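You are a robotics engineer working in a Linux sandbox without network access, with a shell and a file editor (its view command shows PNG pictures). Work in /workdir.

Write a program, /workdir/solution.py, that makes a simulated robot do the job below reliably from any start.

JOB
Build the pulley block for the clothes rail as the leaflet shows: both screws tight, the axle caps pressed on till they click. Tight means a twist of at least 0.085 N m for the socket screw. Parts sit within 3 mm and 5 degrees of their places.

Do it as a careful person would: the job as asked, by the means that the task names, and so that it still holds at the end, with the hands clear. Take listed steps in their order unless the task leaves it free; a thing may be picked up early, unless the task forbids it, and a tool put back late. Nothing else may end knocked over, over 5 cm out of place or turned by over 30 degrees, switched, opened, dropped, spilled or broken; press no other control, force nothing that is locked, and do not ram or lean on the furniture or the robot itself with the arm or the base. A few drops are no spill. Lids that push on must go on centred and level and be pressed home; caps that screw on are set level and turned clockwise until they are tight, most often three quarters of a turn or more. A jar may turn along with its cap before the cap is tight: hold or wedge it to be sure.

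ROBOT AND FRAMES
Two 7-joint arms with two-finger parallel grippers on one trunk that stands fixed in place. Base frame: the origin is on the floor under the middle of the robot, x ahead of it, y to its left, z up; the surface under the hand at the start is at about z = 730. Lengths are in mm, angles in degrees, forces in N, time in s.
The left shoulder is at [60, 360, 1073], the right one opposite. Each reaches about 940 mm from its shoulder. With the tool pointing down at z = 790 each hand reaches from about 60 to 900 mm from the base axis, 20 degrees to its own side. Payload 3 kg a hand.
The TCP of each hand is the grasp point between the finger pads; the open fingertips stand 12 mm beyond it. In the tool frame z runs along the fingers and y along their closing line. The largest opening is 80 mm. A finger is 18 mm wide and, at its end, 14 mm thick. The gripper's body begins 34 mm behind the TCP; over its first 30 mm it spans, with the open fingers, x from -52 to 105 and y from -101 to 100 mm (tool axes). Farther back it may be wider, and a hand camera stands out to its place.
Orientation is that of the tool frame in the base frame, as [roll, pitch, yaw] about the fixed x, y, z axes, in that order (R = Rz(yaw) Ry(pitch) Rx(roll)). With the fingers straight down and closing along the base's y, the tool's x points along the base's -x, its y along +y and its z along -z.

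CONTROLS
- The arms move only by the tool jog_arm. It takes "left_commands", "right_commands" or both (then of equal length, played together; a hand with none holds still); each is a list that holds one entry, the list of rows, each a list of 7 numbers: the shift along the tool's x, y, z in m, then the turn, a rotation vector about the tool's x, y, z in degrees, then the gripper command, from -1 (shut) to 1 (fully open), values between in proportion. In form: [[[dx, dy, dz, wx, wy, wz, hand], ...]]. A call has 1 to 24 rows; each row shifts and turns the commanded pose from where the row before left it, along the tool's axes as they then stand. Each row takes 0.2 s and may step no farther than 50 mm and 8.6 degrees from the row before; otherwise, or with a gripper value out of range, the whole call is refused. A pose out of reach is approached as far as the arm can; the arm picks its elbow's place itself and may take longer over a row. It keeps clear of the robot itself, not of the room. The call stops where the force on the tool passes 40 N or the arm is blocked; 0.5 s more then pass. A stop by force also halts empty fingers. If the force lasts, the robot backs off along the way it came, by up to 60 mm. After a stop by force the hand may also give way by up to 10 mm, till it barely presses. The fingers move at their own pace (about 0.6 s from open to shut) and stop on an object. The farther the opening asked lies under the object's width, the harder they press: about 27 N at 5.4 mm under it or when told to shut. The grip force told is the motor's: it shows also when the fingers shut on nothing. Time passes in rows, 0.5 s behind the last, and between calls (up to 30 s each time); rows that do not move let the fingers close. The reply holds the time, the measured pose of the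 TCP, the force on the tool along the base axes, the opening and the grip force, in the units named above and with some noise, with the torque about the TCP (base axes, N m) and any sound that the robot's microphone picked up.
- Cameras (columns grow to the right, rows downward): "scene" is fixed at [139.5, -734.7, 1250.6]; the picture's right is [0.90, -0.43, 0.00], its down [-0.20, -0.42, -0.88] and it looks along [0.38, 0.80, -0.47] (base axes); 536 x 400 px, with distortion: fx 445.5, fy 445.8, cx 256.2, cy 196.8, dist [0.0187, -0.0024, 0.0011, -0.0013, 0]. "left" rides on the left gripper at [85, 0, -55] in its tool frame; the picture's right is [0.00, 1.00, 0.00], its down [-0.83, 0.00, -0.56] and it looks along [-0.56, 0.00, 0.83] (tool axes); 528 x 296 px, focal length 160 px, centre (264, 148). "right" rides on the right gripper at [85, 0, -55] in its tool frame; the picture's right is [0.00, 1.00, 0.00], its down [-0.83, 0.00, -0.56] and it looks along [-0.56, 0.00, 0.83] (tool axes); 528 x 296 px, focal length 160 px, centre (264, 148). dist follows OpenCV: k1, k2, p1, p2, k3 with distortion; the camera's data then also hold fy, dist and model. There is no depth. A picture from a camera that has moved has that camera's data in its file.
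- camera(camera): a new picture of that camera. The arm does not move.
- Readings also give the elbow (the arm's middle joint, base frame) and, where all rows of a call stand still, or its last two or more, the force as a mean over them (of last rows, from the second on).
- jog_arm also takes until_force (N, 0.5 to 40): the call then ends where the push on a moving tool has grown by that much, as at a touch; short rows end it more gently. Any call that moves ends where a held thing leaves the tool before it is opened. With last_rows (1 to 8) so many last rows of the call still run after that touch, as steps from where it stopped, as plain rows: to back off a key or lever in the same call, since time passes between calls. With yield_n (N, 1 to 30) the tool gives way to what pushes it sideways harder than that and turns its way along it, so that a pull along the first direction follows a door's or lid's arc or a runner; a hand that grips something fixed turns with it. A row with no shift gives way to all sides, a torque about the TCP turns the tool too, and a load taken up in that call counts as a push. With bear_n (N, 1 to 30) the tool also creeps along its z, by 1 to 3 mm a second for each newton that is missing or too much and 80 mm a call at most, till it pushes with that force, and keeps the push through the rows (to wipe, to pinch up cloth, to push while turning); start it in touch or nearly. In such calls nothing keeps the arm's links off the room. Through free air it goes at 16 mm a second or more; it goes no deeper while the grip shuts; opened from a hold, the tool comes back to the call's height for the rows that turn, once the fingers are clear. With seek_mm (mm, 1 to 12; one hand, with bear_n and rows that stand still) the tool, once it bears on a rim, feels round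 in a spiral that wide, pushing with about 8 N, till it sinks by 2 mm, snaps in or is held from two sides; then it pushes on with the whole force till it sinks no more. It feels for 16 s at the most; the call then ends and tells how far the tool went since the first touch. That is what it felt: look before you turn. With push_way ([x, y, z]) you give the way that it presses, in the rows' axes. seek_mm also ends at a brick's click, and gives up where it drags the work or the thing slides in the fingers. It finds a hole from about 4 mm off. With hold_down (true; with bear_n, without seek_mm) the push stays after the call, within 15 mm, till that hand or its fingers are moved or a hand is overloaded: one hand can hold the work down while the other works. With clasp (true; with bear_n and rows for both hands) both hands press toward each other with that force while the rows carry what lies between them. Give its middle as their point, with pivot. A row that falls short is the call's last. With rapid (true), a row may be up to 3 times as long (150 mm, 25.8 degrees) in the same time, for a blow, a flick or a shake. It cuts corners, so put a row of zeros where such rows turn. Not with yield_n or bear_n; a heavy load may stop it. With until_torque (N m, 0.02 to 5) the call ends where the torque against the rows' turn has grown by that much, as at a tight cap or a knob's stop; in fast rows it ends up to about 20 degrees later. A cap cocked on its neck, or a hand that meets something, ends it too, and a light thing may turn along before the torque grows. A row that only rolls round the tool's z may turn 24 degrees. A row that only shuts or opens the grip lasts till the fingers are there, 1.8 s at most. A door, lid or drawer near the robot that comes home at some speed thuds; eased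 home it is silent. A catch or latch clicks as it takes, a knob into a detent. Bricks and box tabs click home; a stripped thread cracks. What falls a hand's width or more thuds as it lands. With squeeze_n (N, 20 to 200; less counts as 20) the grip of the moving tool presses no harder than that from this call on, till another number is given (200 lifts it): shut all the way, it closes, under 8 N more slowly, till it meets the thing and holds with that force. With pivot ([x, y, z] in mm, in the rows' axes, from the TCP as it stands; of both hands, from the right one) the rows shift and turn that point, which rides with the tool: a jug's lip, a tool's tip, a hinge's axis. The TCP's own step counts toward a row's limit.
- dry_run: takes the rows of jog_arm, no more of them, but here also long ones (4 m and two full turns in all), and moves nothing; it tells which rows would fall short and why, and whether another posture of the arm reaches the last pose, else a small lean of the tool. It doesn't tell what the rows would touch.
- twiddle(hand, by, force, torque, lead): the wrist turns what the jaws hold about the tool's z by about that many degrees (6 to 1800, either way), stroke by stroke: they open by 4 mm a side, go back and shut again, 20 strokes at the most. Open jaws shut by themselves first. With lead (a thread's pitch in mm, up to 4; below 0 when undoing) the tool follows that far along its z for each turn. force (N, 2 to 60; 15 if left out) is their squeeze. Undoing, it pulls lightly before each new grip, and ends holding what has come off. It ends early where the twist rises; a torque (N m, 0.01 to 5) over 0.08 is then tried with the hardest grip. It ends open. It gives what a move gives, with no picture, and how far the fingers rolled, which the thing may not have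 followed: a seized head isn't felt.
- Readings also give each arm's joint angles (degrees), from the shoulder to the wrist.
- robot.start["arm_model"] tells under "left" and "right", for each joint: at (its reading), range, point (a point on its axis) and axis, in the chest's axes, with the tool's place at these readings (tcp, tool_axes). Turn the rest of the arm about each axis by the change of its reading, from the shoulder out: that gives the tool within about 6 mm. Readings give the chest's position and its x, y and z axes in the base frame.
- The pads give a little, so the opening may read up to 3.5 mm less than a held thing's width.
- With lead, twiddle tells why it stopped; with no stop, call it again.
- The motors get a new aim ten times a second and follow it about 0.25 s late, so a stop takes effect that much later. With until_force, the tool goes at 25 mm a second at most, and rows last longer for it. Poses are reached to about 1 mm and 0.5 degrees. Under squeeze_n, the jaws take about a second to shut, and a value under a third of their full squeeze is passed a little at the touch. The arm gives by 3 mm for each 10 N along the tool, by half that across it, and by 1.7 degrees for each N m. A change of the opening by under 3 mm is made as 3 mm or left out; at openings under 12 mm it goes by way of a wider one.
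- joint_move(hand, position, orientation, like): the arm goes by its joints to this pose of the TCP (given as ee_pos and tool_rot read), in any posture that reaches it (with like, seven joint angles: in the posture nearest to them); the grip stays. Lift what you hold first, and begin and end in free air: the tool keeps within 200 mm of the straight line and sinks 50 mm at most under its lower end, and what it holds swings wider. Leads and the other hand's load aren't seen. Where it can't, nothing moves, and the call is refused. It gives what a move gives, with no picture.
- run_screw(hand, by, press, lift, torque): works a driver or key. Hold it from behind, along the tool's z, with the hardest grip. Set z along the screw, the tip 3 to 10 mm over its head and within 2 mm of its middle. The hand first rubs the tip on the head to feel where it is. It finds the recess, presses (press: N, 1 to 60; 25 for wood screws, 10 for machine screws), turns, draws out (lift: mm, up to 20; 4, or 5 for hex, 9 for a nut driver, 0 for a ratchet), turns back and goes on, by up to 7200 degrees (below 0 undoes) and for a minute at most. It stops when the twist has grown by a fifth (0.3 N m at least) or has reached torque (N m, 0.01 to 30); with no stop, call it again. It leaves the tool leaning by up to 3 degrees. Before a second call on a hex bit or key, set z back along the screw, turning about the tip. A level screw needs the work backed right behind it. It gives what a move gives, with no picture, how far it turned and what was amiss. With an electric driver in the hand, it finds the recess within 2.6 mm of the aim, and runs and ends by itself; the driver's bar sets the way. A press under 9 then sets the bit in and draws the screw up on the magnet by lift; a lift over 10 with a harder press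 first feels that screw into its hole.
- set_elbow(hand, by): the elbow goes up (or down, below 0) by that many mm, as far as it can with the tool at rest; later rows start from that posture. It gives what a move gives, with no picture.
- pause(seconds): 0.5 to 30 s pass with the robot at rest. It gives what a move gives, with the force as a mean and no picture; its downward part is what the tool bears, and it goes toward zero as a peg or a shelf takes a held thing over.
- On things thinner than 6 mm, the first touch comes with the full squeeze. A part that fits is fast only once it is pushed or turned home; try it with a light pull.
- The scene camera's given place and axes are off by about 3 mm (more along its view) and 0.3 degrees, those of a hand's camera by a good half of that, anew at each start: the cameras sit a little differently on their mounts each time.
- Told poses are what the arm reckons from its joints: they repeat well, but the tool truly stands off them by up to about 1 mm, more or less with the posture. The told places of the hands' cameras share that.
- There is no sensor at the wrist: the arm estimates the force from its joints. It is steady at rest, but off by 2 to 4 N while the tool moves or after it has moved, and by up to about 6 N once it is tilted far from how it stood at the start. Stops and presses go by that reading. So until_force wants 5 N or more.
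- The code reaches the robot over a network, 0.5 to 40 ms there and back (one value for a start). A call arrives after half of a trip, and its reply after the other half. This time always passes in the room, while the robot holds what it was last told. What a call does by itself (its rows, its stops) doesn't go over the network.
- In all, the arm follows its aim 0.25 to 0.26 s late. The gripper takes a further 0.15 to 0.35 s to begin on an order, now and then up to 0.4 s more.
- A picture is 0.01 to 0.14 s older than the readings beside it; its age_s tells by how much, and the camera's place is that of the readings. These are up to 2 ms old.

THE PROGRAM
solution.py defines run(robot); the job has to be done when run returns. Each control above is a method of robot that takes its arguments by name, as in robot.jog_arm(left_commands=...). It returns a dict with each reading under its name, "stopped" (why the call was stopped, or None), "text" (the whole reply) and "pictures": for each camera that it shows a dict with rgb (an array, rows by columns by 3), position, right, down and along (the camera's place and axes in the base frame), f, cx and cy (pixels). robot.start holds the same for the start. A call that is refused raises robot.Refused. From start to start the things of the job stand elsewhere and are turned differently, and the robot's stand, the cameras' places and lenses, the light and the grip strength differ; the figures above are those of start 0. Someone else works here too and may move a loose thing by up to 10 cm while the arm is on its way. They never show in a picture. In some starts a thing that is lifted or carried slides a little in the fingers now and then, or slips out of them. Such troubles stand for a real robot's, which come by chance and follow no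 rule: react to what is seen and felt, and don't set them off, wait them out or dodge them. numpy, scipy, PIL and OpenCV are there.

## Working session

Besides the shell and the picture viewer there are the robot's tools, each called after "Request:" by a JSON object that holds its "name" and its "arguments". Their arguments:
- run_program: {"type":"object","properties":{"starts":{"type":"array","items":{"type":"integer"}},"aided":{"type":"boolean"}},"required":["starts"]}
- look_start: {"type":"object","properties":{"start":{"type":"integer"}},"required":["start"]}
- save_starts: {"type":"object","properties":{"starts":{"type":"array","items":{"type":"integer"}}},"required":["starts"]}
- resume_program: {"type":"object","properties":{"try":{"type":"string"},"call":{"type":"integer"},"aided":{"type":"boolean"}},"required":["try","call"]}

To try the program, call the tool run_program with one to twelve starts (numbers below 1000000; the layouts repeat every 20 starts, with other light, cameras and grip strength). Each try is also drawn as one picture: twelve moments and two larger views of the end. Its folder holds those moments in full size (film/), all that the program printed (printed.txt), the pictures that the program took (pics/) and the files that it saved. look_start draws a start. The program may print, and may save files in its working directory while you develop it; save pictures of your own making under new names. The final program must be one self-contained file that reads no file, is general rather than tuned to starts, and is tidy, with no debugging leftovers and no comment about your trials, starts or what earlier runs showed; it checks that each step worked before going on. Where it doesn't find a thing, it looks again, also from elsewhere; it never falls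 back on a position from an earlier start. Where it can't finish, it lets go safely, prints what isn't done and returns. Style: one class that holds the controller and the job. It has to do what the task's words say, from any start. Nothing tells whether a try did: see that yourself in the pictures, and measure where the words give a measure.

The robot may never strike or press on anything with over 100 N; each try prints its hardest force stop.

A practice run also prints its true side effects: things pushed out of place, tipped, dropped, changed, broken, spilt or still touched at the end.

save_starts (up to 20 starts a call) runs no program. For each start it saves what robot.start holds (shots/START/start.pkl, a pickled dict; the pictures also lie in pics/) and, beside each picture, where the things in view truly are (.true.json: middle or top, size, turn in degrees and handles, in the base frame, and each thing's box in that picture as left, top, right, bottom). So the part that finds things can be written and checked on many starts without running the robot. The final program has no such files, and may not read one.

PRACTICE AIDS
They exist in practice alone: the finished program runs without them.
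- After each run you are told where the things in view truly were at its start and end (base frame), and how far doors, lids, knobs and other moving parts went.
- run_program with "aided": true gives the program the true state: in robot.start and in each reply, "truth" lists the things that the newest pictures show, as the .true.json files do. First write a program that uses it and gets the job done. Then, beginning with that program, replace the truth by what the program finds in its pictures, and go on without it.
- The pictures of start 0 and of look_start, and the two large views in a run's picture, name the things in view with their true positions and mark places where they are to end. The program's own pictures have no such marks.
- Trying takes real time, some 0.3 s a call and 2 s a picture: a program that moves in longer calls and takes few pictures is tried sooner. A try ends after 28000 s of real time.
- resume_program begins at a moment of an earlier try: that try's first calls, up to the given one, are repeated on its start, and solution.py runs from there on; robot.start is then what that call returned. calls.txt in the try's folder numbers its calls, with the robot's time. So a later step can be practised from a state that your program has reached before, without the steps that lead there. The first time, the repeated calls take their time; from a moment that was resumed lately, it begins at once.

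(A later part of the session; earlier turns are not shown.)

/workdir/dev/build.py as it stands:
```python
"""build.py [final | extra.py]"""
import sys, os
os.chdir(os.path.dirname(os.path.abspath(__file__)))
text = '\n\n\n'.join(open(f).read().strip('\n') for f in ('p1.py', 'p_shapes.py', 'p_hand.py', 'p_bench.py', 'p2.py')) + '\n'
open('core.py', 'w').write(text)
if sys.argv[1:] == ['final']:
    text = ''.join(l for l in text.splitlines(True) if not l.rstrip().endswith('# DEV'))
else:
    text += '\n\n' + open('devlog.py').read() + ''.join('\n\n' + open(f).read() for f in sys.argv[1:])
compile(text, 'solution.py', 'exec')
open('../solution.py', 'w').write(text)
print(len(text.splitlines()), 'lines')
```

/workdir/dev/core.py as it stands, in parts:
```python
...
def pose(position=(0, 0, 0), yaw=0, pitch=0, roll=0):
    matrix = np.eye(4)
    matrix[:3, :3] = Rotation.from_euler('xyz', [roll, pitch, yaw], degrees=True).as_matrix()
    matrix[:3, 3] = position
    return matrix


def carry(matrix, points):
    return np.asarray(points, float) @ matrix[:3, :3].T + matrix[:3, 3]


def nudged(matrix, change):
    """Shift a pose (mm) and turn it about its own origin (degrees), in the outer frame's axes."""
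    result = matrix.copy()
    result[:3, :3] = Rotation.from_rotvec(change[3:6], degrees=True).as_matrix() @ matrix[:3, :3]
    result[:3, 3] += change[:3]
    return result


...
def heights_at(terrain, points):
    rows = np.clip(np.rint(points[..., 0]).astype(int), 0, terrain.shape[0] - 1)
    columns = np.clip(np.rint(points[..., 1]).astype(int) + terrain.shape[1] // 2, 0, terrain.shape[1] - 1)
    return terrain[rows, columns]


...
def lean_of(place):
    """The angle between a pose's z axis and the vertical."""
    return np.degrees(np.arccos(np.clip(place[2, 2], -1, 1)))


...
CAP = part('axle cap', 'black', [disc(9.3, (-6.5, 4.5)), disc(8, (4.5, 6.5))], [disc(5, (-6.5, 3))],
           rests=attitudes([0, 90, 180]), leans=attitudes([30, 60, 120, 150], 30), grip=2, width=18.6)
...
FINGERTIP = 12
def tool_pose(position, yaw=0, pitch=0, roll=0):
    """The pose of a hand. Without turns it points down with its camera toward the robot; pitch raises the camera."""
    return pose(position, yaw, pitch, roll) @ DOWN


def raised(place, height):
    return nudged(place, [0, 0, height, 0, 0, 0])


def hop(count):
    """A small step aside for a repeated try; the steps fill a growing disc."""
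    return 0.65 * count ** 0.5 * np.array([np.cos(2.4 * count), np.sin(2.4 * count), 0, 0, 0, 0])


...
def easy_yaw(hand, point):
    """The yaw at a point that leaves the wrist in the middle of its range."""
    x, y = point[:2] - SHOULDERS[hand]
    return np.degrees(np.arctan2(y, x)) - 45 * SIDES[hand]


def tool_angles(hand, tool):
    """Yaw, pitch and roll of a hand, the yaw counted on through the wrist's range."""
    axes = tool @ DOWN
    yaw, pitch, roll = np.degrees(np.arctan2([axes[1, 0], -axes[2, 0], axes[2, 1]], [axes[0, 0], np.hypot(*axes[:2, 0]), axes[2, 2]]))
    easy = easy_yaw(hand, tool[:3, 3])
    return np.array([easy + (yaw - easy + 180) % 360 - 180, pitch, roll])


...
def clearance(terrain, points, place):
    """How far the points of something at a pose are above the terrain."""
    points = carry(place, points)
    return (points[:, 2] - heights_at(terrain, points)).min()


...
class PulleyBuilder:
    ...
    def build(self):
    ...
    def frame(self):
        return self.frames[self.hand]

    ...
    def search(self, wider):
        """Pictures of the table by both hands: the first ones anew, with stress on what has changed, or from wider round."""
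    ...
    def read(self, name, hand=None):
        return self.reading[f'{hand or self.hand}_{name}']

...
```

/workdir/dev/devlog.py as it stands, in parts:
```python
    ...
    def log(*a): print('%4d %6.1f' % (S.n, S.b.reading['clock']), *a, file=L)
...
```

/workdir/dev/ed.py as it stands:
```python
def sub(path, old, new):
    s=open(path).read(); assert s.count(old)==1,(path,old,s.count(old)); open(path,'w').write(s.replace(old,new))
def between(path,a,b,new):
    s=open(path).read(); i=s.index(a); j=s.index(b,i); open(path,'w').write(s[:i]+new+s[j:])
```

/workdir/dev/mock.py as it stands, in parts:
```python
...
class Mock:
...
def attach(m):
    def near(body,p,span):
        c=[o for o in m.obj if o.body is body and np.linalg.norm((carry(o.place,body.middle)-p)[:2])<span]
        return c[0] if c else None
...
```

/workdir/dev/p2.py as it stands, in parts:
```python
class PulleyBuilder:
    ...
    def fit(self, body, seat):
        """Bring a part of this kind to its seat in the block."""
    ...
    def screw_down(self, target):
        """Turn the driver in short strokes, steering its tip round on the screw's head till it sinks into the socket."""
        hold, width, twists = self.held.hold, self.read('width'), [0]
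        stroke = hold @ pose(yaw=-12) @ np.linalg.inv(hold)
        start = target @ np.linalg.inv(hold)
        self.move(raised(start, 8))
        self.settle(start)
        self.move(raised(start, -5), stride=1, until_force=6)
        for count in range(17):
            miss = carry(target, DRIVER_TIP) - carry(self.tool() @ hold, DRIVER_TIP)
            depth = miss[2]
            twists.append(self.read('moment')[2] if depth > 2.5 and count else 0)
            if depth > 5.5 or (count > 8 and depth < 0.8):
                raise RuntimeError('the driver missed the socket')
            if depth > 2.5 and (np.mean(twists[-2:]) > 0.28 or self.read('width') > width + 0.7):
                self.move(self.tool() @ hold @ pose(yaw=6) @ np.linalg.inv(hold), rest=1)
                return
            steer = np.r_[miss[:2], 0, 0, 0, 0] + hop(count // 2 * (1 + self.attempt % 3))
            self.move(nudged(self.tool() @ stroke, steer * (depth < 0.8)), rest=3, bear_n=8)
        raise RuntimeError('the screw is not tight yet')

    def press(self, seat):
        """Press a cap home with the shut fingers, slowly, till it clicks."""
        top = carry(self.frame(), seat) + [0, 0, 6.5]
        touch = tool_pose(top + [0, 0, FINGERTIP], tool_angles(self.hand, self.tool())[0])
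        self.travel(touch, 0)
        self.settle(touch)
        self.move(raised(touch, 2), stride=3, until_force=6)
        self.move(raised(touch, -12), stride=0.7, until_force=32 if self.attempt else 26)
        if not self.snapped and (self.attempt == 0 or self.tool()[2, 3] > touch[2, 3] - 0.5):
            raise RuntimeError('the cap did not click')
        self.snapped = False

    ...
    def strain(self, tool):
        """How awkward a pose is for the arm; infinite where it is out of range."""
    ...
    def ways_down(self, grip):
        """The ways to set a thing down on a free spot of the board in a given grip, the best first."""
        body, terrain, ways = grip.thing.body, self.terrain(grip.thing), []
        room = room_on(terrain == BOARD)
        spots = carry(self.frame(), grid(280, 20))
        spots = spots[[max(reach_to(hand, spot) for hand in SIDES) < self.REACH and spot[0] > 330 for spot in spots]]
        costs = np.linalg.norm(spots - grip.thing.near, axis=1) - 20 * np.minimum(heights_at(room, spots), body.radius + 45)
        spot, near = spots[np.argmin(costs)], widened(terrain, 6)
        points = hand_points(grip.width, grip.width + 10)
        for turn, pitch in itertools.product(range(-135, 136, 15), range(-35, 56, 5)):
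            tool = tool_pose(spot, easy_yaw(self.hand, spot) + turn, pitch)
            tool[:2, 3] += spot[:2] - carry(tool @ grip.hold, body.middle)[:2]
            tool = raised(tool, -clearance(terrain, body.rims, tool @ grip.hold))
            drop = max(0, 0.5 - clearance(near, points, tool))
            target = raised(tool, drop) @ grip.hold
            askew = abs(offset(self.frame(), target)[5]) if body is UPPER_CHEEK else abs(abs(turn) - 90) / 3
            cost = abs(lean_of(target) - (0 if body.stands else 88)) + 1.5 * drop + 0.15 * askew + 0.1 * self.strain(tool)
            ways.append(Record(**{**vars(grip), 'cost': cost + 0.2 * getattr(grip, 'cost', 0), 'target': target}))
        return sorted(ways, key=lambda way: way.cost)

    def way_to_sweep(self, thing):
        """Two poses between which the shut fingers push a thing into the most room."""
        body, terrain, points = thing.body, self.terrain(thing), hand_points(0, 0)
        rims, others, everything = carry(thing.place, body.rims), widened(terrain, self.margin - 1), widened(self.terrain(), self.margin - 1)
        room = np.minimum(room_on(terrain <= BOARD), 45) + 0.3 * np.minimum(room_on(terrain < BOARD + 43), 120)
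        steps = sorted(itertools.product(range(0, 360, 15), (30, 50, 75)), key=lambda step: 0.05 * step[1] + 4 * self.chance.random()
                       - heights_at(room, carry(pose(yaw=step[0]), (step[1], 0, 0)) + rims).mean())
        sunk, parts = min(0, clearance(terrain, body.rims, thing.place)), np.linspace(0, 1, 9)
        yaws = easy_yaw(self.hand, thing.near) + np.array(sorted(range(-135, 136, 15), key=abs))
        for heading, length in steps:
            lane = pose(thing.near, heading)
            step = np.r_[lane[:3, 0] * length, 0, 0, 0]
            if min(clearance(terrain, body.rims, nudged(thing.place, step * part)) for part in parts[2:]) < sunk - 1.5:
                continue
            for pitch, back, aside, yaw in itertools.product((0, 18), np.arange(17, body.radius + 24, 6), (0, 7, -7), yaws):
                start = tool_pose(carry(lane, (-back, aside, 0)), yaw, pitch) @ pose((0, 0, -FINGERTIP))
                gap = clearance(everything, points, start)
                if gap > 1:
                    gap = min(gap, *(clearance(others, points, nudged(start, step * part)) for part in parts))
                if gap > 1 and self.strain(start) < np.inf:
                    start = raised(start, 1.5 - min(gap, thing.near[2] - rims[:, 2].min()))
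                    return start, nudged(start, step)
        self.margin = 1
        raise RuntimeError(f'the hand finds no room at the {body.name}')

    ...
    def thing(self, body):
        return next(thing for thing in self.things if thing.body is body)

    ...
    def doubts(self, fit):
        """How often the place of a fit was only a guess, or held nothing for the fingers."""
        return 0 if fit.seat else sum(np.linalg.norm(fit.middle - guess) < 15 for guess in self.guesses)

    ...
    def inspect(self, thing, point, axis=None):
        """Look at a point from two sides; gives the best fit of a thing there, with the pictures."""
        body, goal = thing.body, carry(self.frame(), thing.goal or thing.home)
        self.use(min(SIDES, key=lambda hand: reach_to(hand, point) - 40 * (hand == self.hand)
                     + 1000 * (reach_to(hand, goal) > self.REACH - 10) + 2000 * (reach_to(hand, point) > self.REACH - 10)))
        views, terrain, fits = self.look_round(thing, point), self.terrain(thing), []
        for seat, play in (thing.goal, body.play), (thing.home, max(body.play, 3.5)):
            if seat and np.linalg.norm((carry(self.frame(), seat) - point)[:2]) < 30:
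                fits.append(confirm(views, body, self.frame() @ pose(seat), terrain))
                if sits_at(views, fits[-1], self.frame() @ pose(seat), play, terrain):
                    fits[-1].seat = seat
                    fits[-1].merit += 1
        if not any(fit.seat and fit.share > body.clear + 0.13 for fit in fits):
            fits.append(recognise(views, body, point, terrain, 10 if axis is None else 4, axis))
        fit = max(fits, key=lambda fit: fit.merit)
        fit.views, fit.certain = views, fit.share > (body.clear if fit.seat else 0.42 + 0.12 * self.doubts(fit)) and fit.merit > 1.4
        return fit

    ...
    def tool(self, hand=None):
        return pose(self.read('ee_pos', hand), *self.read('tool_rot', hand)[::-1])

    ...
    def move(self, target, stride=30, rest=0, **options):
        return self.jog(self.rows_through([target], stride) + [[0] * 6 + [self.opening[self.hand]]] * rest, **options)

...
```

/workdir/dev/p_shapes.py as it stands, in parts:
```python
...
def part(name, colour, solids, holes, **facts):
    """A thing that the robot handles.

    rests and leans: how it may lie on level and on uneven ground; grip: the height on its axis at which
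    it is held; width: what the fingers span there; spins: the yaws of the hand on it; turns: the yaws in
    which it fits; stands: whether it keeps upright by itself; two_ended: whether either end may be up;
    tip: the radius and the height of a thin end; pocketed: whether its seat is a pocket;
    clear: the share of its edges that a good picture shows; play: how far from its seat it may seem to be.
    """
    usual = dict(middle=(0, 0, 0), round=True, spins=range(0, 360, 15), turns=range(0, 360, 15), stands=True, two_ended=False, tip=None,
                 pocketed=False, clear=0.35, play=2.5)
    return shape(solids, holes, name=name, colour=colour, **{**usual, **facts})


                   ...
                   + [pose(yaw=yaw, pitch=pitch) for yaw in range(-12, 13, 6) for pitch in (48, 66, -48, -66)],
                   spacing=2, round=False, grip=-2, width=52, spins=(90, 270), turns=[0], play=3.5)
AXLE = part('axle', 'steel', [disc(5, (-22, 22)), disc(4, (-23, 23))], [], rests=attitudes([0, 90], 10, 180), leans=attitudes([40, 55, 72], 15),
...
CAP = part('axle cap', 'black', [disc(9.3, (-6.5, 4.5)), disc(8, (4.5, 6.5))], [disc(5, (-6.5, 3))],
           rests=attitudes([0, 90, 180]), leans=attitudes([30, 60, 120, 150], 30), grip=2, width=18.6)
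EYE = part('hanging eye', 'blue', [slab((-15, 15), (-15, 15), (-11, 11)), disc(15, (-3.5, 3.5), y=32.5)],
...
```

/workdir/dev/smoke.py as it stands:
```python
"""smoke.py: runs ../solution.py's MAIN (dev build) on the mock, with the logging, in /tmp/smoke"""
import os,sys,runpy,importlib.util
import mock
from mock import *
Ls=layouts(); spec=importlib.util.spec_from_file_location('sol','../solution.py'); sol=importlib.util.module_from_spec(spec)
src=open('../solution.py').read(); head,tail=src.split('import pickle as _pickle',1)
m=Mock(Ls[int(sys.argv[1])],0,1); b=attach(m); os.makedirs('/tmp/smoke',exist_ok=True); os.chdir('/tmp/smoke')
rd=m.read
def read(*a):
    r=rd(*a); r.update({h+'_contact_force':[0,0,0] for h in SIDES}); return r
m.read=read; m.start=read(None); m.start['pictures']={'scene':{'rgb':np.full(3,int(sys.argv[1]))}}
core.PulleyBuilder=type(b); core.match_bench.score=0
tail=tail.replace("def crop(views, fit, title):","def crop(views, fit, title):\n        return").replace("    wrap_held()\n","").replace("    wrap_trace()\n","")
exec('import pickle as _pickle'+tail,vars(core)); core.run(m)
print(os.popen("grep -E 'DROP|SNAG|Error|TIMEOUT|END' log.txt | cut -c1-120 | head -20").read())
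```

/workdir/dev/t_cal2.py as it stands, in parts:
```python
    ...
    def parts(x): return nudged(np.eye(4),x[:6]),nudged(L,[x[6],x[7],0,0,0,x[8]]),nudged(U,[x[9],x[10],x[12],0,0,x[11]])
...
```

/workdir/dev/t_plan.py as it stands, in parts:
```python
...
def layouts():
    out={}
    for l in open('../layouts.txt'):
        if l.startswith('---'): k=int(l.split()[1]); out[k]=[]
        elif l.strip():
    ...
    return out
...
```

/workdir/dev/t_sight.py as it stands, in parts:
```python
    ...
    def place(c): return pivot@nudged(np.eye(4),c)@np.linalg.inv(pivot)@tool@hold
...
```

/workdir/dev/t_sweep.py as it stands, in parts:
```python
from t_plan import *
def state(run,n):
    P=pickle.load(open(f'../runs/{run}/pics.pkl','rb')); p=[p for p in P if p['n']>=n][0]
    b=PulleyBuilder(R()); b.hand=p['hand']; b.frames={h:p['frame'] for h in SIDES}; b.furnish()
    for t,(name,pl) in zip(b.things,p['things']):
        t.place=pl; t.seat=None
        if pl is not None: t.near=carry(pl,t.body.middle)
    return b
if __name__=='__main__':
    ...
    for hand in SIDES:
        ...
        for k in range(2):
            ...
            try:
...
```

```bash
cd /workdir/dev; grep -B4 "recognise 2" ../runs/028_start202/log.txt | sed -n 200,216p | cut -c1-200
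```

```text
 534  978.8     recognise 2 axle cap [475.6  52.4 773.4] moved  lean 90 share 0.42 merit 2.0 [(32, 1.8), (90, 1.7), (90, 1.7)] truth-est [ -0.6 -77.4  18.6] tilt 0 yaw 52 1.4s
 534  978.8     recognise 2 axle cap [552.9   8.6 760.9] moved  lean 131 share 0.48 merit 1.8 [(0, 1.0), (36, 0.9), (37, 0.8)] truth-est [-77.9 -33.6  31.1] tilt 0 yaw 52 0.9s
 534  978.8     recognise 2 axle cap [351.5 173.5 751.3] moved  lean 90 share 0.34 merit 0.3 [(90, 0.1), (90, 0.1), (90, 0.1)] truth-est [ 123.5 -198.5   40.7] tilt 0 yaw 52 0.2s
 534  978.8     recognise 2 axle cap [442.3 178.  751.2] moved  lean 90 share 0.30 merit 0.0 [(90, -0.0), (90, -0.2), (90, -0.8)] truth-est [  32.7 -203.    40.8] tilt 0 yaw 52 0.3s
 534  978.8     recognise 2 axle cap [452.  161.3 751.2] moved  lean 90 share 0.35 merit 0.5 [(90, 0.3), (90, 0.2), (90, -0.0)] truth-est [  23.  -186.3   40.8] tilt 0 yaw 52 0.3s
 534  978.8     recognise 2 axle cap [407.8 176.5 751.2] moved  lean 90 share 0.32 merit 0.3 [(180, 0.2), (0, -0.0), (90, -0.1)] truth-est [  67.2 -201.5   40.8] tilt 0 yaw 52 0.2s
 534  978.8     recognise 2 axle cap [339.8 108.8 751.3] moved  lean 90 share 0.32 merit 0.2 [(90, -0.2), (90, -0.3), (90, -0.5)] truth-est [ 135.2 -133.8   40.7] tilt 0 yaw 52 0.2s
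 535  984.3   jog l 6  [521.   -6.  806.1] [-155.6   -0.1   -0.1] F [1.0, -0.2, 1.2] Mz -0.08 w 33.0  
 536  984.3   pic 142 left
 537  987.2   jog l 12  [558.8 -25.6 801.8] [-80.6   0.1  -0.3] F [0.5, -0.1, 1.2] Mz 0.02 w 33.0  
 538  987.2   pic 143 left
 538  987.2     recognise 2 axle cap [560.8   6.3 761.1] moved  lean 90 share 0.29 merit -0.2 [(90, -0.3), (130, -0.4), (121, -0.4)] truth-est [-85.8 -31.3  30.9] tilt 0 yaw 52 1.1s
--
 550 1005.1   jog r 8  [ 548.5 -251.   949.8] [0.  0.1 0.1] F [-1.2, 0.8, 1.3] Mz 0.05 w 0.0  
 551 1005.1   pic 148 right
 552 1007.5   jog r 9  [ 348.1 -220.9  949.5] [0.  0.1 0.1] F [-0.1, -0.2, 1.0] Mz 0.11 w 0.0  
 553 1007.5   pic 149 right
```

```bash
cd /workdir/dev; cat > t_cert.py <<'E'
import glob,re,collections,numpy as np
D=collections.defaultdict(list)
for f in sorted(glob.glob('../runs/0[12]*/log.txt')):
    if int(f.split('/')[2][:3])<19: continue
    L=open(f).read().split('\n')
    for i,l in enumerate(L):
        m=re.search(r'recognise 2 (.*?) \[.*?\] moved +lean (\d+) share (\S+) merit (\S+) .*truth-est \[(.*?)\] tilt (\d+)',l)
        if not m: continue
        prev=[k for k in L[max(0,i-7):i] if 'confirm' not in k]
        if len(prev)<4 or ' pic ' not in prev[-1] or ' jog ' not in prev[-2]: continue
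        if float(re.search(r'\[(.*?)\]',prev[-2])[1].split()[2])>900: continue
        e=np.linalg.norm(np.array(m[5].split(),float)); D[m[1]].append((e,int(m[2]),float(m[3]),float(m[4]),f.split('/')[2][-3:]))
for k,v in D.items():
    good=[x for x in v if x[0]<5]; bad=[x for x in v if x[0]>=8]
    print(k,len(good),len(bad))
    print('  weak good',*sorted((x[2],x[3],x[1]) for x in good)[:9])
    print('  strong bad',*sorted(((x[2],x[3],x[1],round(x[0]),x[4]) for x in bad),reverse=True)[:7])
E
python3 t_cert.py | tr -d "',"
```

```text
axle 29 94
  weak good (0.37 1.0 15) (0.41 1.7 11) (0.41 2.0 90) (0.45 2.1 179) (0.46 2.5 0) (0.46 2.9 90) (0.48 3.3 90) (0.49 3.4 90) (0.5 3.2 0)
  strong bad (0.6 3.4 39 175 145) (0.58 4.4 73 8 129) (0.55 2.8 61 177 171) (0.54 3.2 60 177 145) (0.53 4.0 90 12 140) (0.52 2.6 49 105 128) (0.52 2.5 47 180 171)
flanged bush 131 10
  weak good (0.67 6.9 104) (0.69 8.5 0) (0.7 8.6 0) (0.7 8.6 0) (0.7 8.7 0) (0.7 8.9 0) (0.71 9.1 0) (0.72 8.5 35) (0.72 8.9 0)
  strong bad (0.4 2.2 104 9 123) (0.2 -1.5 70 43 161) (0.2 -1.8 104 60 201) (0.17 -2.1 78 81 150) (0.16 -2.6 134 65 203) (0.11 -3.6 104 45 131) (0.1 -3.7 66 63 122)
large sheave 76 5
  weak good (0.49 4.7 22) (0.53 5.6 22) (0.54 6.1 24) (0.55 6.0 22) (0.56 6.2 18) (0.59 7.1 17) (0.59 7.1 18) (0.6 8.1 0) (0.6 8.2 0)
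  strong bad (0.09 -5.7 0 35 126) (0.05 -5.9 16 518 126) (0.04 -7.0 0 370 179) (0.04 -7.0 0 96 168) (0.03 -6.1 9 595 179)
small sheave 64 3
  weak good (0.72 10.7 0) (0.74 11.4 0) (0.74 11.5 0) (0.75 9.8 26) (0.75 11.5 0) (0.75 11.7 0) (0.75 11.8 0) (0.76 12.0 0) (0.77 12.1 0)
  strong bad (0.14 -4.3 56 75 160) (0.1 -5.4 90 49 123) (0.02 -7.1 0 66 152)
hanging eye 97 7
  weak good (0.46 4.6 0) (0.48 4.2 14) (0.63 9.5 0) (0.65 10.5 0) (0.66 10.3 0) (0.66 10.5 0) (0.66 10.6 0) (0.67 9.2 90) (0.67 10.4 0)
  strong bad (0.41 3.3 0 31 148) (0.37 2.1 0 27 158) (0.3 0.0 22 33 125) (0.3 -0.1 19 22 171) (0.09 -5.4 12 111 157) (0.07 -6.1 90 107 130) (0.04 -6.3 90 61 124)
spacer 89 4
  weak good (0.36 1.1 90) (0.62 5.7 90) (0.63 6.2 0) (0.63 6.3 0) (0.64 6.3 0) (0.66 6.6 0) (0.66 6.6 0) (0.67 6.3 0) (0.67 6.4 0)
  strong bad (0.13 -2.6 65 59 154) (0.07 -3.8 90 72 138) (0.05 -4.3 90 88 137) (0.02 -4.8 90 45 154)
socket screw 64 101
  weak good (0.23 -1.3 87) (0.23 -1.3 87) (0.23 -1.2 87) (0.23 -1.2 87) (0.24 -1.2 87) (0.25 -0.9 87) (0.26 -0.8 87) (0.26 -0.7 87) (0.29 -0.2 87)
  strong bad (0.59 4.5 123 23 199) (0.58 4.3 123 23 199) (0.57 2.5 106 54 125) (0.55 4.3 96 26 199) (0.54 4.2 87 35 199) (0.53 4.1 87 139 120) (0.53 3.5 54 83 127)
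upper cheek 70 42
  weak good (0.31 0.5 39) (0.32 0.8 27) (0.33 1.1 44) (0.35 1.7 39) (0.35 1.7 43) (0.37 2.2 45) (0.37 2.3 41) (0.37 2.5 44) (0.38 2.7 44)
  strong bad (0.42 3.2 72 312 203) (0.33 0.7 70 308 203) (0.26 -1.2 68 316 203) (0.26 -1.3 67 345 203) (0.25 -1.5 74 375 194) (0.25 -1.6 71 31 193) (0.24 -1.7 51 286 203)
axle cap 91 43
  weak good (0.52 3.7 0) (0.56 4.3 0) (0.6 5.0 0) (0.62 5.3 0) (0.62 5.3 0) (0.62 5.4 0) (0.62 5.6 0) (0.63 5.5 0) (0.63 5.5 0)
  strong bad (0.49 3.2 90 79 159) (0.48 3.1 0 81 159) (0.47 2.8 0 79 159) (0.45 1.8 118 153 202) (0.44 2.5 90 84 202) (0.44 2.4 90 82 159) (0.44 2.4 90 80 159)
hex screwdriver 39 38
  weak good (0.48 4.9 86) (0.48 4.9 90) (0.48 5.2 86) (0.49 5.5 86) (0.5 5.3 90) (0.5 5.6 86) (0.5 5.6 86) (0.51 5.5 98) (0.51 5.9 86)
  strong bad (0.62 6.9 90 20 192) (0.56 6.6 90 15 196) (0.51 5.4 107 19 197) (0.47 4.1 95 64 139) (0.44 3.9 86 10 141) (0.44 3.8 86 64 139) (0.32 0.6 86 25 138)
```

```bash
cd /workdir/dev; cat > /tmp/e.py <<'E'
from ed import *
between('p2.py',"            if depth > 5.5 or (count > 8 and depth < 0.8):","    def press(self, seat):",
'''            tight = 2.5 < depth < 5.5 and (np.mean(twists[-2:]) > 0.28 or abs(self.read('width') - width) > 0.7)
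            if tight or depth > 5.5 or (count > 8 and depth < 0.8):
                break
            steer = np.r_[miss[:2], 0, 0, 0, 0] + hop(count // 2 * (1 + self.attempt % 3))
            self.move(nudged(self.tool() @ stroke, steer * (depth < 0.8)), rest=3, bear_n=8)
        self.move(self.tool() @ hold @ pose(yaw=6) @ np.linalg.inv(hold), rest=1)
        if not tight:
            raise RuntimeError('the screw is not tight yet' if 2.5 < depth < 5.5 else 'the driver missed the socket')

''')
between('p2.py',"        sunk, parts = min(0,","        self.margin = 1\n        raise RuntimeError(f'the hand finds no room",
'''        ground, parts = cv2.erode(terrain, np.ones((5, 5))), np.linspace(0, 1, 9)
        sunk = min(0, clearance(ground, body.rims, thing.place)) - (1.5 if thing.level else 8)
        yaws = easy_yaw(self.hand, thing.near) + np.array(sorted(range(-135, 136, 15), key=abs))
        for heading, length in steps:
            lane = pose(thing.near, heading)
            step, along, across = np.r_[lane[:3, 0] * length, 0, 0, 0], *carry(np.linalg.inv(lane), rims).T[:2]
            if min(clearance(ground, body.rims, nudged(thing.place, step * part)) for part in parts[2:]) < sunk:
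                continue
            for pitch, lead, aside, yaw in itertools.product((0, 18), (12, 17, 23), (0, 7, -7), yaws):
                rear = along[np.abs(across - aside) < 10].min(initial=0)
                start = tool_pose(carry(lane, (rear - lead, aside, 0)), yaw, pitch) @ pose((0, 0, -FINGERTIP))
                gap = clearance(everything, points, start)
                if gap > 1:
                    gap = min(gap, *(clearance(others, points, nudged(start, step * part)) for part in parts))
                if gap > 1 and self.strain(start) < np.inf:
                    start = raised(start, 1.5 - min(gap, thing.near[2] - rims[:, 2].min()))
                    return start, nudged(start, step)
''')
sub('p2.py',"fit.share > (body.clear if fit.seat else 0.42 + 0.12 * self.doubts(fit))","fit.share > (body.clear if fit.seat else body.sure + 0.12 * self.doubts(fit))")
sub('p_shapes.py',"    clear: the share of its edges that a good picture shows; play: how far from its seat it may seem to be.","    clear and sure: the share of its edges that a picture has to show in a seat and elsewhere;\n    play: how far from its seat it may seem to be.")
sub('p_shapes.py',"pocketed=False, clear=0.35, play=2.5)","pocketed=False, clear=0.35, sure=0.42, play=2.5)")
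sub('p_shapes.py',"spins=(90, 270), turns=[0], play=3.5)","spins=(90, 270), turns=[0], sure=0.35, play=3.5)")
sub('p_shapes.py',"grip=2, width=18.6)","grip=2, width=18.6, sure=0.5)")
E
PYTHONPATH=. python3 /tmp/e.py; python3 build.py; sed -i 's/t.place=pl; t.seat=None/t.place=pl; t.seat=None; t.level=pl is not None and lean_of(pl)<1/' t_sweep.py; python3 t_sweep.py
```

```text
1503 lines
028_start193 341 left [ 39.7   2.6 763.7] grips 0 [] 0.0s
    sweep [  19.3 -100.7  767.5] -> [ 38.7 -28.3 767.5] [-94.2  -0.    0. ] 0.1s
    sweep [  19.3 -100.7  767.5] -> [ 38.7 -28.3 767.5] [-94.2  -0.    0. ] 0.0s
028_start193 341 right [ 39.7   2.6 763.7] grips 0 [] 0.0s
    sweep [  19.3 -100.7  767.5] -> [ 38.7 -28.3 767.5] [87.1 -0.   0. ] 0.0s
    sweep [  19.3 -100.7  767.5] -> [ 38.7 -28.3 767.5] [87.1 -0.   0. ] 0.0s
028_start193 349 left [ 47.8  65.7 754.8] grips 0 [] 0.0s
    sweep [ 47.9 -34.2 762.5] -> [ 47.8  40.8 762.5] [-87.9  -0.    0. ] 0.0s
    sweep [ 47.9 -34.2 762.5] -> [ 47.8  40.8 762.5] [-87.9  -0.    0. ] 0.0s
028_start193 349 right [ 47.8  65.7 754.8] grips 0 [] 0.0s
    sweep [ 47.9 -34.2 762.5] -> [ 47.8  40.8 762.5] [90.6 -0.   0. ] 0.0s
    sweep [ 47.9 -34.2 762.5] -> [ 47.8  40.8 762.5] [90.6 -0.   0. ] 0.0s
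028_start193 385 left [-38.4  22.6 764.6] grips 0 [] 0.0s
    sweep [-38.3 -81.6 767.5] -> [-38.3 -51.6 767.5] [-82.4  -0.    0. ] 0.9s
    sweep [-38.3 -81.6 767.5] -> [-38.3 -51.6 767.5] [-82.4  -0.    0. ] 0.9s
028_start193 385 right [-38.4  22.6 764.6] grips 0 [] 0.0s
    sweep [-38.3 -81.6 767.5] -> [-38.3 -51.6 767.5] [93.8 -0.   0. ] 0.9s
    sweep [-38.3 -81.6 767.5] -> [-38.3 -51.6 767.5] [93.8 -0.   0. ] 0.9s
028_start198 264 left [ 37.2   5.8 764.5] grips 0 [] 0.0s
    sweep [ 37.1 -99.  767.5] -> [ 37.2 -24.  767.5] [-89.  -0.   0.] 0.1s
    sweep [ 37.1 -99.  767.5] -> [ 37.2 -24.  767.5] [-89.  -0.   0.] 0.2s
028_start198 264 right [ 37.2   5.8 764.5] grips 0 [] 0.0s
    sweep [ 44.1 -99.  762.5] -> [ 44.2 -24.  762.5] [81.9 -0.   0. ] 0.1s
    sweep [ 44.1 -99.  762.5] -> [ 44.2 -24.  762.5] [81.9 -0.   0. ] 0.2s
028_start202 268 left [ 45.8   0.1 762.1] grips 0 [] 0.0s
    sweep [ 53.  -99.8 773.3] -> [ 52.9 -24.8 773.3] [-86.7  -0.    0. ] 0.0s
    sweep [ 53.  -99.8 773.3] -> [ 52.9 -24.8 773.3] [-86.7  -0.    0. ] 0.0s
028_start202 268 right [ 45.8   0.1 762.1] grips 0 [] 0.0s
    sweep [ 53.  -99.8 773.3] -> [ 52.9 -24.8 773.3] [93.7 -0.   0. ] 0.0s
    sweep [ 26.9 -98.5 773.3] -> [ 39.7 -50.2 773.3] [78.7 -0.   0. ] 0.0s
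028_start202 277 left [ 50.1  45.3 754.4] grips 0 [] 0.0s
    sweep [ 50.2 -58.8 762.5] -> [ 50.2  16.2 762.5] [-83.2  -0.    0. ] 0.1s
    sweep [ 50.2 -58.8 762.5] -> [ 50.2  16.2 762.5] [-83.2  -0.    0. ] 0.1s
028_start202 277 right [ 50.1  45.3 754.4] grips 0 [] 0.0s
    sweep [ 50.2 -58.8 762.5] -> [ 50.2  16.2 762.5] [82.3 -0.   0. ] 0.1s
    sweep [ 50.2 -58.8 762.5] -> [ 50.2  16.2 762.5] [82.3 -0.   0. ] 0.2s
```

```bash
cd /workdir/dev; (timeout 550 python3 mock.py 0.03 1 2 3 4 5 6 > /tmp/m1.txt 2>&1 &) ; timeout 500 python3 smoke.py 3; timeout 400 python3 mock.py 0.03 7 8 9 10 > /tmp/m2.txt 2>&1; sleep 20; cat /tmp/m1.txt /tmp/m2.txt | grep -v "slipped from" | cut -c1-130 | uniq -c | head -90
```

```text
The pulley block is built.
 281  569.9 END cpu 12

      1 == 1
      1    DROP axle [428.2  92.5 746.9] 90
      1    DROP large sheave [478.3  12.2 816.9] 90
      1    DROP large sheave [396.4  -3.9 767. ] 90
      1 Trying to fit the large sheave: the large sheave does not come to stand upright
      1    DROP large sheave [351.9  11.7 767. ] 90
      1 Trying to fit the large sheave: the large sheave does not come to stand upright
      1    DROP hex screwdriver [ 530.8 -140.   771.7] 90
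      1    DROP hex screwdriver [484.5 -97.8 793.7] 90
      1    DROP hex screwdriver [ 505.  -163.7  774.6] 90
      1    DROP hex screwdriver [ 441.1 -176.4  772.7] 90
      1    DROP hex screwdriver [ 499.5 -215.   767.4] 90
      1    DROP hex screwdriver [ 518.  -240.3  791.9] 90
      1    DROP hex screwdriver [476.5  40.2 797.2] 90
      1    DROP hex screwdriver [ 501.8 -122.2  755.2] 90
      1 The pulley block is built.
      1    robot 1259s pics 209 cpu 36
      1 == 2
      1    DROP hanging eye [385.2 -86.4 757. ] 90
      1    DROP spacer [ 313.9 -275.9  751.8] 90
      1    DROP spacer [ 404.3 -193.   751.8] 90
      1    DROP hex screwdriver [509.8 -85.6 797.2] 90
      1    DROP hex screwdriver [ 498.  -107.1  797.2] 90
      1    DROP hex screwdriver [ 525.3 -252.2  800.8] 90
      1    DROP axle cap [ 460.2 -147.9  787. ] 90
      1 The pulley block is built.
      1    robot 952s pics 159 cpu 22
      1 == 3
      1    DROP flanged bush [392.  144.9 752. ] 104
      1    DROP socket screw [448.1 -85.4 746.1] 87
      1 Trying to insert a screw: the socket screw does not come to stand upright
      1    DROP axle cap [ 377.6 -120.   751.2] 90
      1 The pulley block is built.
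      1    robot 882s pics 166 cpu 20
      1 == 4
      1    DROP upper cheek [ 585.8 -104.   798. ] 0
      1    DROP axle cap [ 527.3 -120.6  752.4] 90
      9 Trying to set an axle cap on: the axle cap does not come to stand upright
      1 Not done: set an axle cap on; press an axle cap home; set an axle cap on; press an axle cap home
      1    robot 1466s pics 233 cpu 42
      1 == 5
      1    DROP flanged bush [541.2 257.3 752. ] 104
      1    DROP large sheave [669.9 266.9 767. ] 90
      1 Trying to fit the large sheave: the large sheave does not come to stand upright
      1    DROP large sheave [524.4 145.1 767. ] 90
      1 Trying to fit the large sheave: the large sheave does not come to stand upright
      1    DROP large sheave [517.6 121.4 767. ] 90
      1    DROP large sheave [583.1 109.4 775. ] 90
      1    DROP hanging eye [ 606.8 -177.6  757. ] 90
      1    DROP hanging eye [528.4  92.  753. ] 0
      1    DROP spacer [609.6  23.9 801.1] 90
      1    DROP socket screw [618.  108.2 788.1] 87
      1    DROP socket screw [509.5 120.5 746.1] 87
      1    DROP hex screwdriver [647.5 -28.  793.7] 90
      1    DROP hex screwdriver [571.4  27.3 797.2] 90
      1    DROP hex screwdriver [603.5  12.2 799.6] 90
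      1    DROP axle cap [ 511.  -179.9  751.2] 90
      1    DROP axle cap [459.4 -26.  751.2] 90
      1 The pulley block is built.
      1    robot 1686s pics 272 cpu 49
      1 == 6
      1    DROP axle [488.2  42.2 758.9] 90
      1    DROP flanged bush [499.2  40.2 762.8] 180
      1    DROP upper cheek [592.7  -7.9 798. ] 0
      1 The pulley block is built.
      1    robot 689s pics 122 cpu 14
      1 == 7
      1    DROP axle [519.1 -33.4 758.9] 90
      1    DROP axle [511.3 -24.9 758.9] 90
      1    DROP axle [503.2 -19.6 758.9] 90
      1    DROP flanged bush [445.3  23.9 752. ] 104
      1    DROP large sheave [546.8 148.8 767. ] 90
      1    DROP large sheave [547.9 141.7 782. ] 90
      3 Trying to fit the large sheave: the large sheave does not come to stand upright
      1    DROP hanging eye [426.6 262.5 741. ] 0
      1    DROP hanging eye [464.8 193.6 753. ] 0
      1    DROP socket screw [554.1 -52.7 788. ] 87
      1 The pulley block is built.
      1    robot 1330s pics 230 cpu 39
      1 == 8
      1    DROP flanged bush [524.4  74.4 764. ] 104
      1    DROP spacer [ 377.8 -258.4  751.8] 90
      1    DROP socket screw [ 546.7 -145.8  746.1] 87
      1 Trying to insert a screw: the socket screw does not come to stand upright
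      1    DROP socket screw [ 552.7 -166.3  766.1] 87
      1    DROP socket screw [ 526.8 -130.6  765.7] 87
      1    DROP hex screwdriver [ 550.  -104.7  797.2] 90
      1    DROP hex screwdriver [ 587.3 -220.6  803.2] 90
      1    DROP hex screwdriver [ 560.1 -136.1  784.6] 90
      1    DROP axle cap [487.1 -44.  757.2] 90
```

```bash
cd /workdir/dev; cat > /tmp/q.py <<'E'
from mock import *
Ls=layouts(); k=4
m=Mock(Ls[k%20],0.03,k); b=attach(m); b.ATTEMPTS=2
w=b.way_to_sweep
def ws(t):
    s,e=w(t); inv=np.linalg.inv(b.frame()); print('sweep',t.body.name,carry(inv,t.near),t.place[:3,2],carry(inv,s[:3,3]),carry(inv,e[:3,3]),tool_angles(b.hand,s)); return s,e
b.way_to_sweep=ws
tk=b.take
def take(t,ways,v):
    if t.body is CAP: print('take',carry(np.linalg.inv(b.frame()),t.near),round(lean_of(t.place)),len(ways),ways and lean_of(ways[0].target))
    return tk(t,ways,v)
b.take=take
b.build()
E
PYTHONPATH=.:$PYTHONPATH timeout 500 python3 /tmp/q.py | cut -c1-170 | head -30
```

```text
   DROP upper cheek [ 585.8 -104.   798. ] 0
Trying to fit the upper cheek: the upper cheek slipped from the fingers
take [-149.  -217.   748.5] 0 760 0.0
   DROP axle cap [ 527.3 -120.6  752.4] 90
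Trying to set an axle cap on: the axle cap slipped from the fingers
take [-47.7 -19.6 752.4] 90 0 []
sweep axle cap [-47.7 -19.6 752.4] [0.2 1.  0. ] [-41.3   5.5 761.5] [-78.8 -59.4 761.5] [-2.9 -0.   0. ]
take [-83.3 -81.1 751.2] 90 15 70.00000000000001
take [-80.  -80.  751.2] 90 18 50.00000000000001
take [-80.  -80.  751.2] 90 18 50.0
take [-80.  -80.  751.2] 90 18 50.00000000000001
Trying to set an axle cap on: the axle cap does not come to stand upright
Not done: set an axle cap on; press an axle cap home; set an axle cap on; press an axle cap home
```

```bash
cd /workdir/dev; cat > /tmp/e.py <<'E'
from ed import *
sub('p2.py',"heights_at(room, spots), body.radius + 45)","heights_at(room, spots), body.radius + 45 + 15 * self.attempt)")
E
PYTHONPATH=. python3 /tmp/e.py; python3 build.py; sed -i 's/ATTEMPTS=2/ATTEMPTS=4/' /tmp/q.py; PYTHONPATH=.:$PYTHONPATH timeout 500 python3 /tmp/q.py | cut -c1-170 | tail -n +7| head -30
```

```text
1503 lines
sweep axle cap [-47.7 -19.6 752.4] [0.2 1.  0. ] [-41.3   5.5 761.5] [-78.8 -59.4 761.5] [-2.9 -0.   0. ]
take [-83.3 -81.1 751.2] 90 15 70.00000000000001
take [-120.   -40.   751.2] 90 18 29.99999999999998
take [-120.   -40.   748.5] 0 760 0.0
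   DROP axle cap [ 504.9 -134.1  751.2] 90
Trying to set an axle cap on: the axle cap slipped from the fingers
take [-70.1 -33.1 751.2] 90 0 []
sweep axle cap [-70.1 -33.1 751.2] [-0.5 -0.9  0. ] [-46.9 -33.1 761.5] [-96.9 -33.1 761.5] [11.9 -0.   0. ]
take [-120.1  -33.1  751.2] 90 18 20.00000000000001
take [-120.    60.   748.5] 0 760 0.0
take [-144.  -135.   748.5] 0 800 0.0
The pulley block is built.
```

```bash
cd /workdir/dev; python3 build.py; timeout 500 python3 smoke.py 3
```

```text
1503 lines
The pulley block is built.
 281  569.9 END cpu 11
```

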